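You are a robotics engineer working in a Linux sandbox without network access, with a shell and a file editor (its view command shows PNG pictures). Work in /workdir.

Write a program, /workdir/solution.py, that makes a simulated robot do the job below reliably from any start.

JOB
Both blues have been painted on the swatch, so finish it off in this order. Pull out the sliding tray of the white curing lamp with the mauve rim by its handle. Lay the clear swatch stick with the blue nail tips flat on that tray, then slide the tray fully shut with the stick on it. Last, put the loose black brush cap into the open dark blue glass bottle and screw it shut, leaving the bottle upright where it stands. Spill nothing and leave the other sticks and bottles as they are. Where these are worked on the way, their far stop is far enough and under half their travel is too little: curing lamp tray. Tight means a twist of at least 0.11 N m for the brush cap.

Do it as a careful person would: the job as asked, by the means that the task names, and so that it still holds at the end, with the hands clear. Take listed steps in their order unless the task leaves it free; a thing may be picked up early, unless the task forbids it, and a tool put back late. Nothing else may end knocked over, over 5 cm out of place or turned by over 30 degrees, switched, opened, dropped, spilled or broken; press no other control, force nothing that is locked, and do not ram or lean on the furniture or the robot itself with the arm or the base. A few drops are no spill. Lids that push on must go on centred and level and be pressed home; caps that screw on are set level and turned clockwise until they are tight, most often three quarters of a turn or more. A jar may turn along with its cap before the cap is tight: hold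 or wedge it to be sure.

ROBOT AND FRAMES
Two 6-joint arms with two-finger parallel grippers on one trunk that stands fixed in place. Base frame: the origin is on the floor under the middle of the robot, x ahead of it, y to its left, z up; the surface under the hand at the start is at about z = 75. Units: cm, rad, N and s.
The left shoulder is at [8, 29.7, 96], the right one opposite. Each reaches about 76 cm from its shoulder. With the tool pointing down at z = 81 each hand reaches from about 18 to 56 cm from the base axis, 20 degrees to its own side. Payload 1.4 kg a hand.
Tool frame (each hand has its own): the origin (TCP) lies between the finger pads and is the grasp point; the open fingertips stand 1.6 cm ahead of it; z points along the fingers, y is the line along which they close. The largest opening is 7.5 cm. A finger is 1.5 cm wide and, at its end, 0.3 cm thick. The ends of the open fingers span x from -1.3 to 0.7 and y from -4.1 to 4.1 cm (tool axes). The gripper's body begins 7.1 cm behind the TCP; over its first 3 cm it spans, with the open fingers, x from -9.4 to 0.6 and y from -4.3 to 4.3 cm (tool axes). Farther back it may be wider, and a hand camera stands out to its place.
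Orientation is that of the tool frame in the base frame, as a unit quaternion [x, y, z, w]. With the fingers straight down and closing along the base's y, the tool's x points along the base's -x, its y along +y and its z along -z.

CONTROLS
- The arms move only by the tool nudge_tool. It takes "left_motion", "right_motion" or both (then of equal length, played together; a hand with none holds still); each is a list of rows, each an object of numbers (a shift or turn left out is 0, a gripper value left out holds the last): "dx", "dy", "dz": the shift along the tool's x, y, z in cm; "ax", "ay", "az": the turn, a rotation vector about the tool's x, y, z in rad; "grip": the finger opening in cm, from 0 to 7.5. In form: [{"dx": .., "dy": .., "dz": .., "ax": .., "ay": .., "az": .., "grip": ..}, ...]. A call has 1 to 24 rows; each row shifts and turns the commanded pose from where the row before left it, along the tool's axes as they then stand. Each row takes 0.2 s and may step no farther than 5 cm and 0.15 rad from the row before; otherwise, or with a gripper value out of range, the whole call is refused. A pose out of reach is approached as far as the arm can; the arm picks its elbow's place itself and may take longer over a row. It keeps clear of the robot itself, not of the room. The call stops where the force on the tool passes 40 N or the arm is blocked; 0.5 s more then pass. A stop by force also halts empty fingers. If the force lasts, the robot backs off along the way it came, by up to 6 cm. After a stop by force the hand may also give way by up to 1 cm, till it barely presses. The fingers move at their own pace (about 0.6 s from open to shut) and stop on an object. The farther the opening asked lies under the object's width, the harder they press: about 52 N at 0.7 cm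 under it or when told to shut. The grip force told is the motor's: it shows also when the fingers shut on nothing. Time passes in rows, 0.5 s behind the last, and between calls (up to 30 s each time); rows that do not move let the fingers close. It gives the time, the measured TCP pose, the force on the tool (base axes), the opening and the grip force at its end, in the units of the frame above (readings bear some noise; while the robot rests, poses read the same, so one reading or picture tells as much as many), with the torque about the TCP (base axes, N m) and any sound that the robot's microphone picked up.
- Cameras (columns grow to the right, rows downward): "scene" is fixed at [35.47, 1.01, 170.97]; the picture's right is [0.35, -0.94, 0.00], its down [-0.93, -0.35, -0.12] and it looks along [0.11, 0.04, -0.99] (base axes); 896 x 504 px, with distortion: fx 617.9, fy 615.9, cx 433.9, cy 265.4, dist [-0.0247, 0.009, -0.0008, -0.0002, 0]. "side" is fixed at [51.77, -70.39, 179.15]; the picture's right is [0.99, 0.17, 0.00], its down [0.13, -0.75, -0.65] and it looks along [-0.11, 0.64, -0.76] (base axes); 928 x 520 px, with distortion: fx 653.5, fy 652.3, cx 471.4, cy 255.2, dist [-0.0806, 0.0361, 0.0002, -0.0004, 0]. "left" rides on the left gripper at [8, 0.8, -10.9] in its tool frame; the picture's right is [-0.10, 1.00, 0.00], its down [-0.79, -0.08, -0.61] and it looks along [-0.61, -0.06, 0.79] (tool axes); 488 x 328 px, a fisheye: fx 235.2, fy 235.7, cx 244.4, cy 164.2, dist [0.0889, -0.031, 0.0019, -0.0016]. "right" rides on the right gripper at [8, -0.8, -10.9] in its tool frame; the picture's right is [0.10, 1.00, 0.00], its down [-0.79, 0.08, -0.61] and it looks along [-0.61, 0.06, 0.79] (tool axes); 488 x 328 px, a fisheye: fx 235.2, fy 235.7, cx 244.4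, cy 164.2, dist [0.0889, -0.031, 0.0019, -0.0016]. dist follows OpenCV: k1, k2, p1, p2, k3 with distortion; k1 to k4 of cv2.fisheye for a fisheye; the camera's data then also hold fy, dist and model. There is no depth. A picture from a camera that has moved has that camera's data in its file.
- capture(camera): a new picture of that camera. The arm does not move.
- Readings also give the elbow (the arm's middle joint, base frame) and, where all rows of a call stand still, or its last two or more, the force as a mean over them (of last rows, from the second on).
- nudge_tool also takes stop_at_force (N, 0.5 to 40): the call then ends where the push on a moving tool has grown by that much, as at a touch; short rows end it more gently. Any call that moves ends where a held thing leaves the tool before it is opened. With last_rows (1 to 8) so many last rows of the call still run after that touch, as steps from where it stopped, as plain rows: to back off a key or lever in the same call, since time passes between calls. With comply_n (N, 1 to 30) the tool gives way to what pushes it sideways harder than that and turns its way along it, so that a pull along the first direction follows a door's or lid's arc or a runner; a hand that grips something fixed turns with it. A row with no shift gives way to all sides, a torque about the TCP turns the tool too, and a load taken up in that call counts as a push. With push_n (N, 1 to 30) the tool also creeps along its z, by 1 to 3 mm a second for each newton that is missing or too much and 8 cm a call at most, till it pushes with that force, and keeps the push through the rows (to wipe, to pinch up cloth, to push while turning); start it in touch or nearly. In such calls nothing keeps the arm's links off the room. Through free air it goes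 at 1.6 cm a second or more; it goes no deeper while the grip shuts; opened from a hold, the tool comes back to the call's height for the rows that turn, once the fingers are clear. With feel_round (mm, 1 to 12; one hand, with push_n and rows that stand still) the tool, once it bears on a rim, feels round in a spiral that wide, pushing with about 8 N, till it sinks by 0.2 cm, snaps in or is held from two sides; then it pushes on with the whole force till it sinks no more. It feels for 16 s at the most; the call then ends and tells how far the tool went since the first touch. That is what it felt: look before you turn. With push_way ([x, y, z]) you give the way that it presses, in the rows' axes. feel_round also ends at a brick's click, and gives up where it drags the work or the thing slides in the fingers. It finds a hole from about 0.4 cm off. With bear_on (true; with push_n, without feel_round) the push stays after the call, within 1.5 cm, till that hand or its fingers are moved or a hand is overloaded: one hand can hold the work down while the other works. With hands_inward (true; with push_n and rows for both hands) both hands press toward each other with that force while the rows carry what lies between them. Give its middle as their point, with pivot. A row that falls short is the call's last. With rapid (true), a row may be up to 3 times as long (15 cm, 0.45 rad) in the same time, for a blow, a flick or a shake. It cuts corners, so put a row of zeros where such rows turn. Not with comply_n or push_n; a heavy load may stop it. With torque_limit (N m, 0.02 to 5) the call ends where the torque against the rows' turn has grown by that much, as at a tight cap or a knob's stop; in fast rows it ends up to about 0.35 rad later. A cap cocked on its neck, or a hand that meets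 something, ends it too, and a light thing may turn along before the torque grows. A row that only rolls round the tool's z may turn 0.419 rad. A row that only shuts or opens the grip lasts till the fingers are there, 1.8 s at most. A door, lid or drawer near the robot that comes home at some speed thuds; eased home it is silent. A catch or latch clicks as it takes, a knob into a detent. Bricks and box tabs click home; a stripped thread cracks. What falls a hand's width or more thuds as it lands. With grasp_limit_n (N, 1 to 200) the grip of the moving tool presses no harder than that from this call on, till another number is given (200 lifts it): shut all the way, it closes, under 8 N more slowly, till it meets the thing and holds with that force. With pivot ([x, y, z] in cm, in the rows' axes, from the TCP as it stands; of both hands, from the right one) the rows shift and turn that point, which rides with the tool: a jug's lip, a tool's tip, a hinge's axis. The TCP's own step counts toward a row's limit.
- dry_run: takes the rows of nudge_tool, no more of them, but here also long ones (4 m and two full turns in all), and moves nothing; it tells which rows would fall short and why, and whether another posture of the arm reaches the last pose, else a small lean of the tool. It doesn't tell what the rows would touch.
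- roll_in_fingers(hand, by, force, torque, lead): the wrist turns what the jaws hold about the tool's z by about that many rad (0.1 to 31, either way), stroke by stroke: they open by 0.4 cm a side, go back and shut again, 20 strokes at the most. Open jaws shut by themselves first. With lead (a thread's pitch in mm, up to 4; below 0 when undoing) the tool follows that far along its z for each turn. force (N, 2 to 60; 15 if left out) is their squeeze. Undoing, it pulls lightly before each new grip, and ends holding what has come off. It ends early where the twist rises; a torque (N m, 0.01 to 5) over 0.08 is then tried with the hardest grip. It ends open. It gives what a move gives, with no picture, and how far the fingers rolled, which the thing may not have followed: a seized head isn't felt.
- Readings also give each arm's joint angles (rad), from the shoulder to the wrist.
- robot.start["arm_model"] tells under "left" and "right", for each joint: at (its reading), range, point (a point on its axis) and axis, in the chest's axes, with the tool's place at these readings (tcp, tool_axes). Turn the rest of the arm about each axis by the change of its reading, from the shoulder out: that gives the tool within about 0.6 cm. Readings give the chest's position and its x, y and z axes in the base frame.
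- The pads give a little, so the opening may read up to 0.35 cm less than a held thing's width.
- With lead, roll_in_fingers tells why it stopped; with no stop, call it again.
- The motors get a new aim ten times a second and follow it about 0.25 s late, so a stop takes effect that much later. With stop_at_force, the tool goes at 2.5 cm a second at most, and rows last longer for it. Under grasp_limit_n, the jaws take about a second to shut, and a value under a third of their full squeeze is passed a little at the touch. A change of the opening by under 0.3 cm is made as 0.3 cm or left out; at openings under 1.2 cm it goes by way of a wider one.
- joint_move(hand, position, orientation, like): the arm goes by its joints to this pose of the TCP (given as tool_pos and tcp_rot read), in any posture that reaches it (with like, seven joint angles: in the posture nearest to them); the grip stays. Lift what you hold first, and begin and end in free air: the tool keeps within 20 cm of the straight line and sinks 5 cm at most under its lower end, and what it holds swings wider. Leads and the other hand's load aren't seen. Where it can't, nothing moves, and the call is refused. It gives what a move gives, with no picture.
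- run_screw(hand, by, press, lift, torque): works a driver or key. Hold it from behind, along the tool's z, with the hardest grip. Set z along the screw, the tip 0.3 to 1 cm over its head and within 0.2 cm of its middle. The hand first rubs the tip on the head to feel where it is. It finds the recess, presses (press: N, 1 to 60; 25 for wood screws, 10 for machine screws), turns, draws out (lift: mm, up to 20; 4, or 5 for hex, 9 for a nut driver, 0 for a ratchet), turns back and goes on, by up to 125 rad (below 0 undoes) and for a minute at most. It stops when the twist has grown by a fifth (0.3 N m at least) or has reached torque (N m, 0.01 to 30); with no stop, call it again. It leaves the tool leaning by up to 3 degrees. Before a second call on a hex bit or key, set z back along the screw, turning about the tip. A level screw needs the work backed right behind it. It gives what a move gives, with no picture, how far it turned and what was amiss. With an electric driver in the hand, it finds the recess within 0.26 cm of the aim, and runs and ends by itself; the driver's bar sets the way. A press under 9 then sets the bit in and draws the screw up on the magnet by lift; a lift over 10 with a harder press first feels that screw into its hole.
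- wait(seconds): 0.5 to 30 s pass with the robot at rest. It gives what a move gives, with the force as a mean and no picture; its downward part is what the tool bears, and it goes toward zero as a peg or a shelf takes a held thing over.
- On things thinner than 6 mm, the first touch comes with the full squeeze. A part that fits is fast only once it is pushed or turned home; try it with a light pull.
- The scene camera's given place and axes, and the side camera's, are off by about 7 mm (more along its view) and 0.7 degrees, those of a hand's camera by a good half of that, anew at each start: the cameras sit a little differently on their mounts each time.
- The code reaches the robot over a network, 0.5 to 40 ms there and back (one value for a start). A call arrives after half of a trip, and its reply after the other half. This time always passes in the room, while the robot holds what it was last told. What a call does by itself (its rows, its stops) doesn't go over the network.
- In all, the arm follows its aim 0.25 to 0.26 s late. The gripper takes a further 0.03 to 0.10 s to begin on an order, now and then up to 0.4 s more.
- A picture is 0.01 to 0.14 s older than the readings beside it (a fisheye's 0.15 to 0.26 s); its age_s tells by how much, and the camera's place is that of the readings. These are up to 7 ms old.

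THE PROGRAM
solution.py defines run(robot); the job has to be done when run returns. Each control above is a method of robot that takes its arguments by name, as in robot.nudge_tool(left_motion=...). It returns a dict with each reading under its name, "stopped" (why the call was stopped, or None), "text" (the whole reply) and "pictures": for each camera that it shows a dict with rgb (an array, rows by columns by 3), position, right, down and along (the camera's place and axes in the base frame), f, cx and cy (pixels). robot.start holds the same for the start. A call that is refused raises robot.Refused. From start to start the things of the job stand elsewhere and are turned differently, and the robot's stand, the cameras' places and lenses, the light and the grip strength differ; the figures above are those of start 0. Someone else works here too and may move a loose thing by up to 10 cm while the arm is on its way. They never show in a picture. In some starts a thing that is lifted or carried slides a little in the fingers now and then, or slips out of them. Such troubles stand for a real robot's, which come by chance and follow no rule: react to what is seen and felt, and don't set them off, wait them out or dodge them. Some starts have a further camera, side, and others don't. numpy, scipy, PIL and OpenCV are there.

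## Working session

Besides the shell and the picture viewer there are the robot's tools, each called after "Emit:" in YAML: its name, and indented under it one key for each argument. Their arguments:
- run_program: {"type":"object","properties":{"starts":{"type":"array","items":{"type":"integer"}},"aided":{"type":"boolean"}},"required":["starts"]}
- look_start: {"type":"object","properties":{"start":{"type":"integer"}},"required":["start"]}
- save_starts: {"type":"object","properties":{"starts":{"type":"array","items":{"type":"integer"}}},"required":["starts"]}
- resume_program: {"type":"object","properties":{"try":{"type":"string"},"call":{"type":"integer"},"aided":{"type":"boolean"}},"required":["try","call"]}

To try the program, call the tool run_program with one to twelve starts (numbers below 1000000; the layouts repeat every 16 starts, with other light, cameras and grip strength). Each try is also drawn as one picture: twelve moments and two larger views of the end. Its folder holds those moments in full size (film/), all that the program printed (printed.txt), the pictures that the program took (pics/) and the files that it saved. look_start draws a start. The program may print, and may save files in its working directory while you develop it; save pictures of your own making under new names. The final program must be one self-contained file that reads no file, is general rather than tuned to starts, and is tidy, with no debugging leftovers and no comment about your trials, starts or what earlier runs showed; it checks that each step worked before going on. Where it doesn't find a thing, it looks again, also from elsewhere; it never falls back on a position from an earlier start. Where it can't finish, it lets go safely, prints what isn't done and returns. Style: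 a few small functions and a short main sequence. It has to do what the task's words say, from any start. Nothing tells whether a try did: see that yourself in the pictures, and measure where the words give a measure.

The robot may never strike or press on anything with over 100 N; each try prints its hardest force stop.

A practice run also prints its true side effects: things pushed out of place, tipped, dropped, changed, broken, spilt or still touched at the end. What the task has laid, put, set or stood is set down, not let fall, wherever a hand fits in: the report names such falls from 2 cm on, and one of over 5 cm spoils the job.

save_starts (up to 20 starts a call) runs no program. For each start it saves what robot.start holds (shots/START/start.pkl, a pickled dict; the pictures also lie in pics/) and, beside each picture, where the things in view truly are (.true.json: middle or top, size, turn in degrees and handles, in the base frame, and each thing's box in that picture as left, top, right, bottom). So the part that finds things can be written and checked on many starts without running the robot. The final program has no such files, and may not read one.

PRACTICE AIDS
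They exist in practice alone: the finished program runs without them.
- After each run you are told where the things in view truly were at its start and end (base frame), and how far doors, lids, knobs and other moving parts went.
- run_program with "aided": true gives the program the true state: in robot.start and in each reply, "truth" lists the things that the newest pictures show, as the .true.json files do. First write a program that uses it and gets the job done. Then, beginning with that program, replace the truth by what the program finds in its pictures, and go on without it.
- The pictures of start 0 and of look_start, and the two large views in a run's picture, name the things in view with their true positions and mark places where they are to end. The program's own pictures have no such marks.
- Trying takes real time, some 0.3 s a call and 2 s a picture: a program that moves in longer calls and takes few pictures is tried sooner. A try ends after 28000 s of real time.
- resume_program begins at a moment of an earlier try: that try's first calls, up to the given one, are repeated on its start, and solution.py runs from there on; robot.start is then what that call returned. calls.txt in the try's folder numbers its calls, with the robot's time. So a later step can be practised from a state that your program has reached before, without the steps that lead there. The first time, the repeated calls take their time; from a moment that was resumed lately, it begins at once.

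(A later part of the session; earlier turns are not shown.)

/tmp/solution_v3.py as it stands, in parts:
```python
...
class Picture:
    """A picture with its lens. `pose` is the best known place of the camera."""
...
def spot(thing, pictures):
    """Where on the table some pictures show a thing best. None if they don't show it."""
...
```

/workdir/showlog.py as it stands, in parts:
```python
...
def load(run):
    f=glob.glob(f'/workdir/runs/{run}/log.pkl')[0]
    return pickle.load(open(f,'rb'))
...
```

View /workdir/runs/057_start326/film.png

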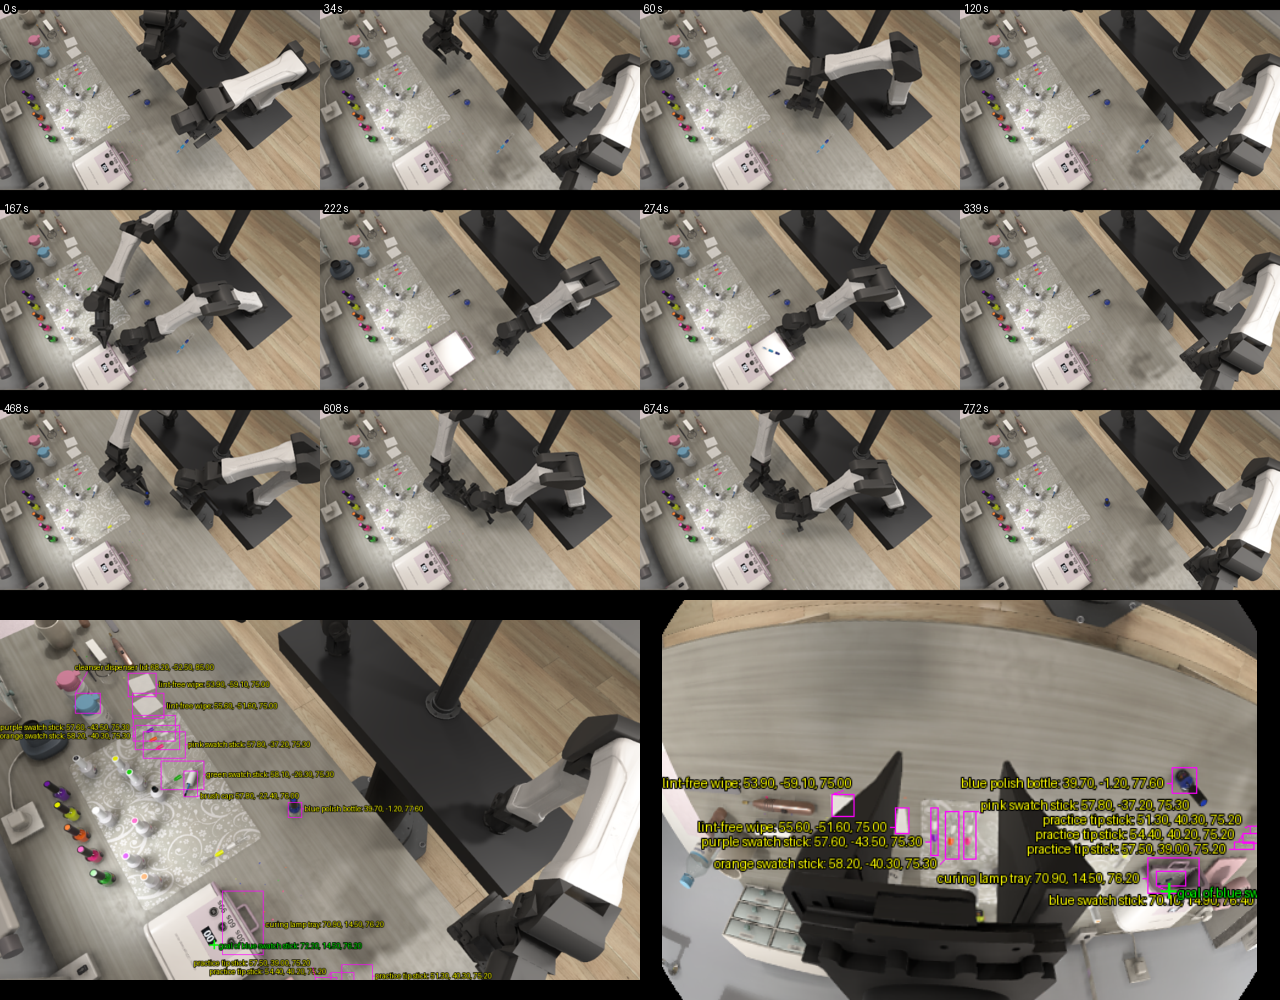

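View /workdir/runs/057_start330/film.png

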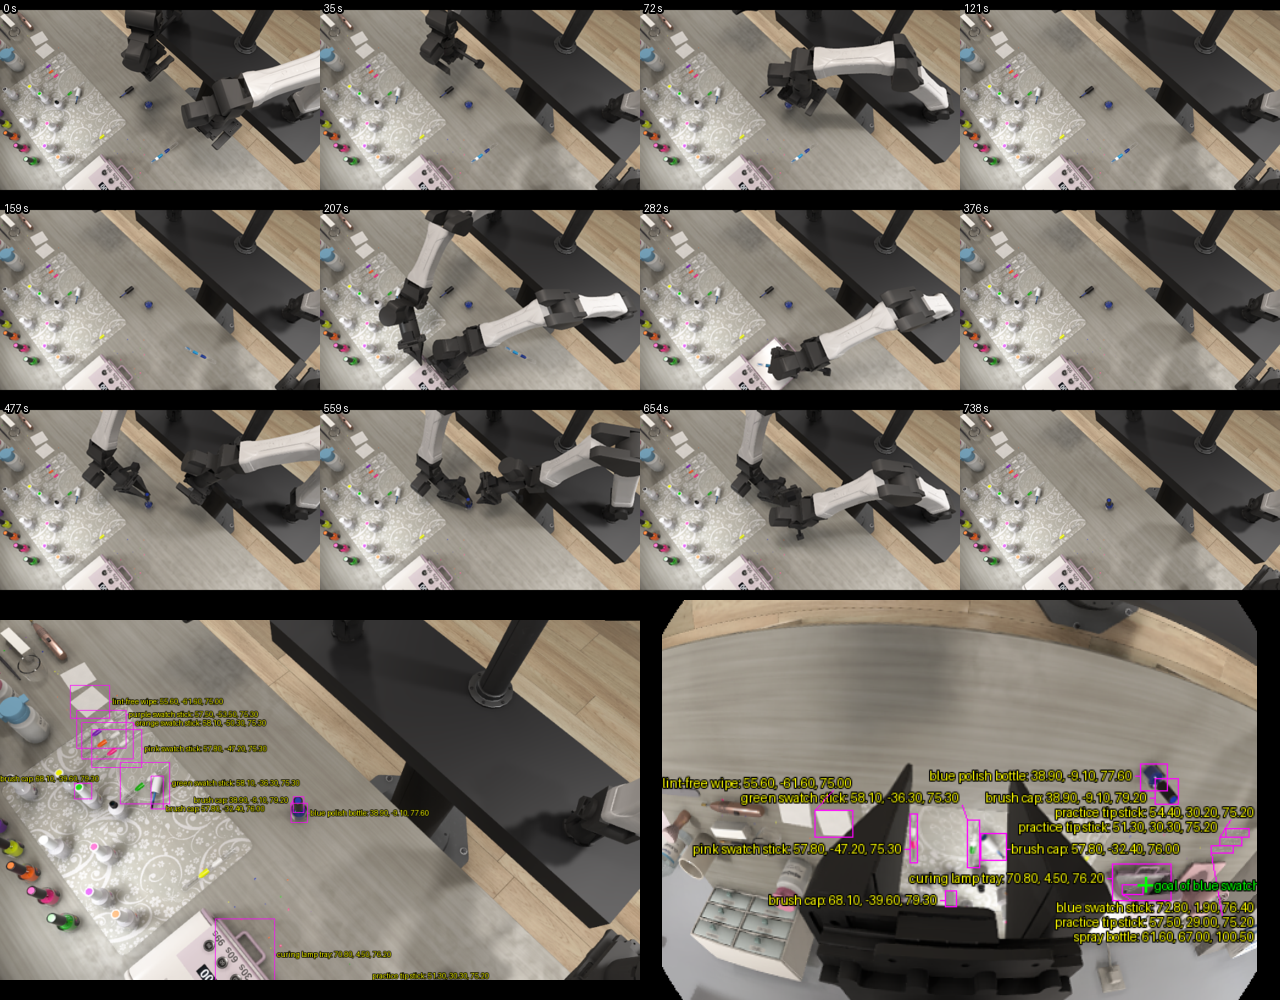

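```bash
cd /workdir && echo "316 (known slips):"; awk '{ $1="";$2="";$3=""; print }' runs/050_start316/calls.txt | sort | uniq -c | sort -rn | head; echo; awk '{ $1="";$2="";$3=""; print }' runs/057_start3*/calls.txt | sort | uniq -c | sort -rn | head; for s in 322 323 324 325 326 327 328 329 330 331 332 333; do echo "$s: $(ls runs/057_start$s/pics/*.png | sed 's/.*_//; s/.png//' | cut -c1 | tr -d '\n')"; done; ls runs/057_start330/pics | head -8
```

```text
316 (known slips):
    722    nudge_tool
    237    capture
    208    wait

   6609    nudge_tool
    558    capture
    429    wait
322: lrsssrrrrrrllllllslllllllssslssllsllllllsssrllll
323: lrsssrrrrrrllllllsllllsllllllsssrrrrrrllllllrllll
324: lrsssrrrrrrllllllsllllsllllllsssrllllllllll
325: lrsssrrrrrrllllllsllllsllllllsssrllll
326: lrsssrrrrrrllllllsllllsllllllsssrllllll
327: lrsssrrrrrrllllllsllllsllsllsllsllsllllllsssrllll
328: lrsssrrrrrrllllllsllllssslssllsllssslssllsllllllssssrsrllll
329: lrsssrrrrrrllllllsllllssslssllsllsllsllllllssssrsrllll
330: lrsssrrrrrrllllllssslssllllsllllllsssrllllll
331: lrsssrrrrrrllllllssslssllllsllssslssllsllllllllllsssrrrrrllllllsrrrrrllllllrsrrrrrllllllrllll
332: lrsssrrrrrrllllllssslssllllsllllllsssrllll
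333: lrsssrrrrrrllllllssslssllllsllllllssssrsrllllllll
000_left.json
000_left.png
000_right.json
000_right.png
000_scene.json
000_scene.png
000_side.json
000_side.png
```

View /workdir/runs/057_start331/film.png

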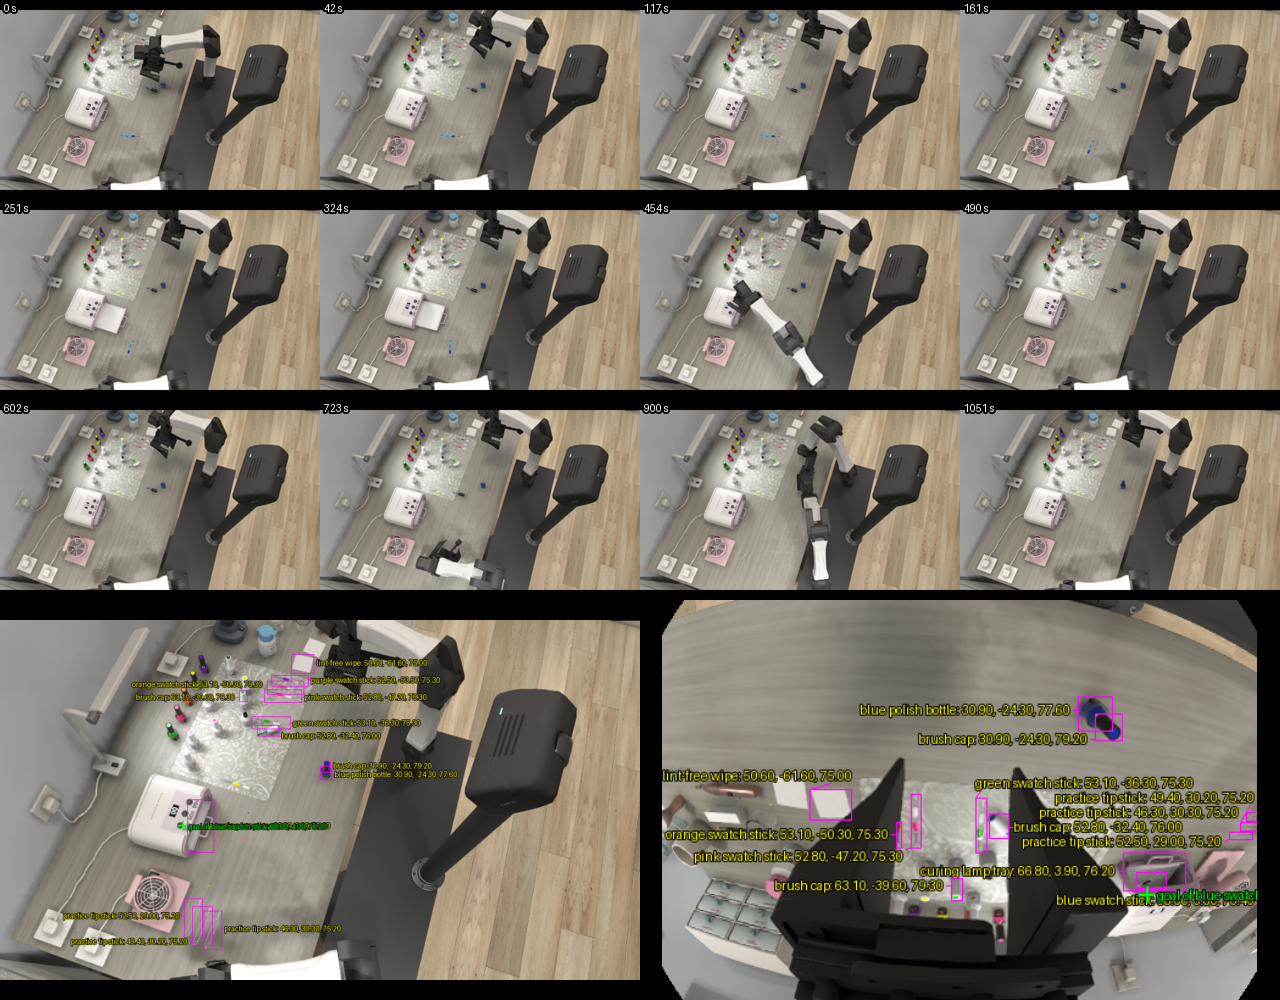

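```bash
cd /workdir && cat > /tmp/trace.py <<'E'
import sys, json, glob, numpy as np, cv2
sys.path.insert(0,'/workdir')
import importlib.util
spec=importlib.util.spec_from_file_location('S','/tmp/solution_v3.py'); S=importlib.util.module_from_spec(spec); spec.loader.exec_module(S)
from PIL import Image
for run in sys.argv[1:]:
    out=[]
    for f in sorted(glob.glob(f'runs/{run}/pics/*_scene.png')):
        d=json.load(open(f[:-4]+'.json')); d['rgb']=np.array(Image.open(f).convert('RGB'))
        p=S.Picture(d)
        r=[]
        for th in (S.STICK,S.CAP):
            pl=S.spot(th,[p]); r.append('-' if pl is None else '(%.1f,%.1f,%d)'%(pl[0],pl[1],pl[3]))
        r=' '.join(r)
        if not out or out[-1][1]!=r: out.append((f.split('/')[-1][:3],r))
    print(run, ' | '.join(a+' '+b for a,b in out), flush=True)
E
ls runs/057_start327/pics/*.png | sed 's/.*\///; s/.png//' | tr '\n' ' '; echo; (python3 /tmp/trace.py 057_start322 057_start327 057_start328 > /tmp/t1.txt 2>&1 & python3 /tmp/trace.py 057_start329 057_start331 057_start330 057_start333 > /tmp/t2.txt 2>&1; wait); cat /tmp/t1.txt /tmp/t2.txt
```

```text
000_left 000_right 000_scene 000_side 006_scene 010_right 013_right 017_right 021_right 025_right 029_right 038_left 042_left 046_left 050_left 055_left 059_left 067_scene 071_left 076_left 149_left 153_left 159_scene 164_left 185_left 190_scene 194_left 198_left 204_scene 209_left 231_left 236_scene 240_left 244_left 250_scene 255_left 283_left 287_left 291_left 358_left 362_left 368_scene 373_scene 378_scene 383_right 407_left 415_left 425_left 433_left 
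057_start322 000 (32.8,6.2,-164) (40.7,-14.7,-1) | 215 (32.8,6.2,-164) (40.8,-14.7,-1) | 220 (32.8,6.2,-164) (40.7,-14.7,-1) | 253 (35.7,23.8,110) (40.8,-14.8,-1) | 258 (35.7,23.8,110) (40.7,-14.7,-1) | 272 (35.7,23.8,110) (40.8,-14.8,-1) | 389 - (40.8,-14.7,-1) | 394 - (40.7,-14.7,-1) | 399 - (40.8,-14.7,-1)
057_start327 000 (38.4,20.4,-87) (40.8,-15.2,0) | 006 (38.4,20.4,-87) (40.9,-15.2,0) | 190 (36.2,12.2,-86) (40.9,-15.2,0) | 236 (43.5,12.1,-77) (40.9,-15.2,0) | 368 - (40.9,-15.2,0)
057_start328 000 (26.8,5.1,-41) (35.7,-14.1,-2) | 006 (26.8,5.1,-41) (35.8,-14.1,-1) | 196 (38.0,24.2,-72) (35.8,-14.1,-1) | 247 (46.3,16.7,-61) (35.8,-14.1,-1) | 284 (38.7,23.3,-70) (35.8,-14.1,-1) | 418 - (35.8,-14.1,-1) | 466 - (44.0,-16.6,3)
057_start329 000 (26.2,11.9,34) - | 006 (26.2,11.9,35) (37.5,-15.0,0) | 157 (26.2,11.9,35) (37.5,-14.9,-1) | 162 (26.2,11.9,35) (37.5,-15.0,0) | 196 (39.0,23.6,111) (37.5,-15.0,0) | 201 (39.0,23.6,110) (37.5,-15.0,0) | 215 (39.0,23.7,111) (37.5,-15.0,0) | 246 (39.5,23.4,111) (37.5,-14.9,-1) | 377 - (37.5,-14.9,-1) | 382 - (37.5,-15.0,0) | 425 - (42.0,-19.8,0)
057_start331 000 (41.3,9.9,16) - | 067 (41.3,9.9,15) - | 072 (41.3,9.9,16) - | 077 (41.3,9.9,15) - | 107 (39.6,17.5,-90) - | 234 (47.1,10.1,-67) - | 271 (39.2,17.4,-70) - | 276 (39.2,17.4,-69) - | 424 - -
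057_start330 000 (46.4,9.0,-5) (39.5,-19.5,-2) | 107 (37.2,18.9,-70) (39.5,-19.5,-2) | 317 - (39.5,-19.5,-2)
057_start333 000 (44.4,18.1,121) (39.8,-15.2,0) | 104 (42.6,13.0,122) (39.8,-15.2,0) | 316 - (39.8,-15.2,0) | 364 - (44.1,-14.5,22)
```

```bash
cd /workdir && tail -2 runs/057_start326/calls.txt
cat > solution.py <<'E'
def run(robot):
    robot.joint_move(hand="right", position=[36, -6, 95], orientation=[0, 1, 0, 0])
    reply = robot.capture(camera="right")
    for thing in reply["truth"]:
        if thing["name"] in ("brush cap", "blue polish bottle"):
            print(thing["name"], thing["centre"], "tilt", thing["tilt"])
E
```

```text
588 771.3 s nudge_tool
589 772.0 s nudge_tool
```

Emit:
resume_program:
  try: "057_start326"
  call: 589
  aided: true

```text
start 326: the program ran to its end; ended at 773 s after 2 calls; force stops 0; side effects: none; picture: runs/058_start326/film.png
truly, at the start (base frame, cm): curing lamp tray middle [70.7, 14.5, 76.2], slid to 0.0 (shut 0.0, open 12.5); blue swatch stick middle [35.9, 24.7, 75.2], turned 13.0 degrees; curing lamp bed top [72.0, 14.5, 76.2], turned -90.0 degrees; blue polish bottle middle [39.3, -1.8, 77.6], turned -28.0 degrees; brush cap middle [41.7, -10.2, 75.9], turned -90.0 degrees; practice tip stick middle [51.3, 40.3, 75.2], turned -90.0 degrees; practice tip stick middle [54.4, 40.2, 75.2], turned -92.0 degrees; practice tip stick middle [57.5, 39.0, 75.2], turned -89.0 degrees; thirty second button middle [67.5, 18.1, 84.3], slid to -0.0 (shut 0.0, open 0.2); sixty second button middle [67.5, 14.5, 84.3], slid to -0.0 (shut 0.0, open 0.2); yellow swatch stick middle [59.5, -2.4, 75.3], turned 179.0 degrees; brush cap middle [57.8, -22.4, 76.0], turned -47.0 degrees; ninety-nine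 second button middle [67.5, 10.9, 84.3], slid to -0.0 (shut 0.0, open 0.2); dryer fan middle [67.6, 37.5, 83.2], turned to -0.0 degrees (shut 0.0, open 360.0); green swatch stick middle [58.1, -26.3, 75.3], turned -177.0 degrees; nail dryer middle [68.0, 37.5, 79.9], turned -90.0 degrees
truly, at the end (base frame, cm): curing lamp tray middle [70.9, 14.5, 76.2], slid to 0.0 (shut 0.0, open 12.5); blue swatch stick middle [70.1, 14.9, 76.4], turned -55.0 degrees; curing lamp bed top [72.2, 14.5, 76.2], turned -90.0 degrees; blue polish bottle middle [39.7, -1.2, 77.6], turned -39.0 degrees; brush cap middle [39.7, -1.2, 79.2], turned -10.0 degrees; yellow swatch stick middle [59.5, -2.4, 75.3], turned 179.0 degrees; brush cap middle [57.8, -22.4, 76.0], turned -47.0 degrees; practice tip stick middle [51.3, 40.3, 75.2], turned -90.0 degrees; green swatch stick middle [58.1, -26.3, 75.3], turned -177.0 degrees; practice tip stick middle [54.4, 40.2, 75.2], turned -92.0 degrees; ninety-nine second button middle [67.6, 10.9, 84.3], slid to -0.0 (shut 0.0, open 0.2); practice tip stick middle [57.5, 39.0, 75.2], turned -89.0 degrees; blue gel bottle middle [65.4, -23.9, 77.7], turned -4.0 degrees; sixty second button middle [67.7, 14.5, 84.3], slid to -0.0 (shut 0.0, open 0.2); flowered work mat middle [65.8, -23.0, 75.1], turned -90.0 degrees; brush cap middle [72.5, -17.4, 79.3], turned -102.0 degrees
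truly, parts that move: curing lamp tray slides from 0 (shut) to 125 (open) mm: 0 at the start, 0 to 123.6 on the way, 0 at the end; thirty second button slides from 0 (shut) to 2 (open) mm: -0 at the start, -0 to -0 on the way, -0 at the end; sixty second button slides from 0 (shut) to 2 (open) mm: -0 at the start, -0 to -0 on the way, -0 at the end; ninety-nine second button slides from 0 (shut) to 2 (open) mm: -0 at the start, -0 to -0 on the way, -0 at the end; dryer fan turns from 0 (shut) to 360 (open) degrees: -0 at the start, -0 to -0 on the way, -0 at the end; cleanser dispenser lid turns from 0 (shut) to 125 (open) degrees: 0 at the start, 0 to 0 on the way, 0 at the end
blue polish bottle [39.7, -1.2, 77.6] tilt 0
brush cap [39.7, -1.2, 79.2] tilt 0
brush cap [57.8, -22.4, 76.0] tilt 91
brush cap [72.5, -17.4, 79.3] tilt 0
```

```bash
cd /workdir && cp /tmp/solution_v3.py solution.py && md5sum solution.py runs/057_start333/solution.py && python3 dev/lint.py && grep -n "#" solution.py | cut -c1-130 && grep -nE "open\(|pickle|truth|print\(" solution.py
```

```text
9f5929dd1dea26de2f9eca65f8bebb17  solution.py
9f5929dd1dea26de2f9eca65f8bebb17  runs/057_start333/solution.py
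long calibrate 36
long brush_offset 30
unused def run
unused def __init__
unused def __init__
unused def __init__
undefined set()
lines >120: 0  >130: 0
12:ABOVE_ALL = 86.5        # nothing on the table stands this high
14:TIP = np.array([0.4, 0.0, 1.6])     # the fingers' end, in the tool frame
21:# ---------------------------------------------------------------- geometry
85:# ---------------------------------------------------------------- cameras
132:# ---------------------------------------------------------------- arms
138:    FRICTION = np.radians([0.2, 0.8, 0.48, 0.35, 0.38, 0.3])    # how far each joint trails its command
139:    PLAY = np.radians([0.12, 0.09, 0.08, 0, 0, 0.04])           # how far each link trails its motor
140:    STIFFNESS = np.array([80, 80, 80, 10, 10, 10]) * 100.0      # N cm for each rad that a joint's command leads
141:    SAG = np.array([0, 1.4, 0.0, 9.5, 3.0, 0]) * 1e-4           # rad for each cm of the hand's lever
142:    MOST_LEAD = 7.9                                             # cm that a command may lead the tool
143:    RUN_UP = np.radians([1.5, -3, -2, 3, 1.5, 1.5])             # from a pose to one a little above it
144:    POINTING_INWARD = np.radians([10, 50, 105, -65, 25, 90])    # a posture with the hand level, on its side
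145:    SPREAD = np.r_[0.005, 0.009, 0.006, [0.06] * 3,             # the likely size of each error in assume()
158:        self.picture = Picture(robot.start["pictures"][side])       # the latest one from the hand's camera
161:        self.way = np.zeros(6)          # the way that each joint last went, from -1 to 1
167:        self.force = self.lead = 0.0    # how hard the tool is to bear down, and the joints' lead that does it
414:# ---------------------------------------------------------------- calibration
416:# The poses from which each hand looks over the middle of the table, and over its ends: x, y, z, yaw and pitch.
422:FINGERTIP = np.array([0.4, 0.2, 1.6])      # the corner that a hand camera sees, its y counted from the pad
523:# ---------------------------------------------------------------- finding things
537:# Each shape lists convex parts with their colours. Its frame stands on the ground under it, with x along its yaw.
550:GLINT = {"black": 0.4, "polish": 1.2}       # half the width of the highlights that hide a colour
567:    pale = ramp(tint, 0.08, 0.22) * ramp(cv2.dilate(tint, disc(4)), 0.78, 0.64)     # paint seen through the stick
663:# ---------------------------------------------------------------- the bench
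668:    least: float                # the least fit that counts as seeing it
669:    swing: int = 180            # how far it may be turned, in degrees
670:    ends: tuple = ()            # of a lying thing, along its x
672:    grips: tuple = ()           # where along its x it may be taken, the best place first
673:    flips: tuple = (0, 180)     # the hand's yaws against its own
674:    slides: bool = False        # whether it is to be moved without lifting it
681:PULL, BED = 12.4, 1.2       # the tray's travel, and the height of its bed over the table
776:# ---------------------------------------------------------------- taking up and laying down
896:# ---------------------------------------------------------------- the tray and the stick
915:    if score > 0.7:     # seen together, the two have the same error
1113:# ---------------------------------------------------------------- the cap
1115:NECK = 5.2          # the height of the bottle's mouth
1116:SQUEEZE = 20        # N of grip on the cap, at which the pads slip before the thread is strained
1117:TIGHT = 0.17        # N m of twist, safely more than the 0.11 that the job asks
1118:CAP_PITCH = 40      # how far the fingers lean toward the brush of the lying cap
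1119:IN_HAND = np.linalg.inv(tool_pose([-0.4, 0, -0.95], 0, CAP_PITCH, TIP))     # the held cap's middle, in the tool frame
1319:# ---------------------------------------------------------------- the job
1328:            print(f"{step.__name__}: {reason}")
1341:    print("Not done: " + ", ".join(steps) if steps else "Done.")
```

```bash
cd /workdir && md5sum solution.py runs/057_start3*/solution.py | cut -c1-32 | uniq -c && python3 -m py_compile solution.py && echo compiles
```

```text
     13 9f5929dd1dea26de2f9eca65f8bebb17
compiles
```

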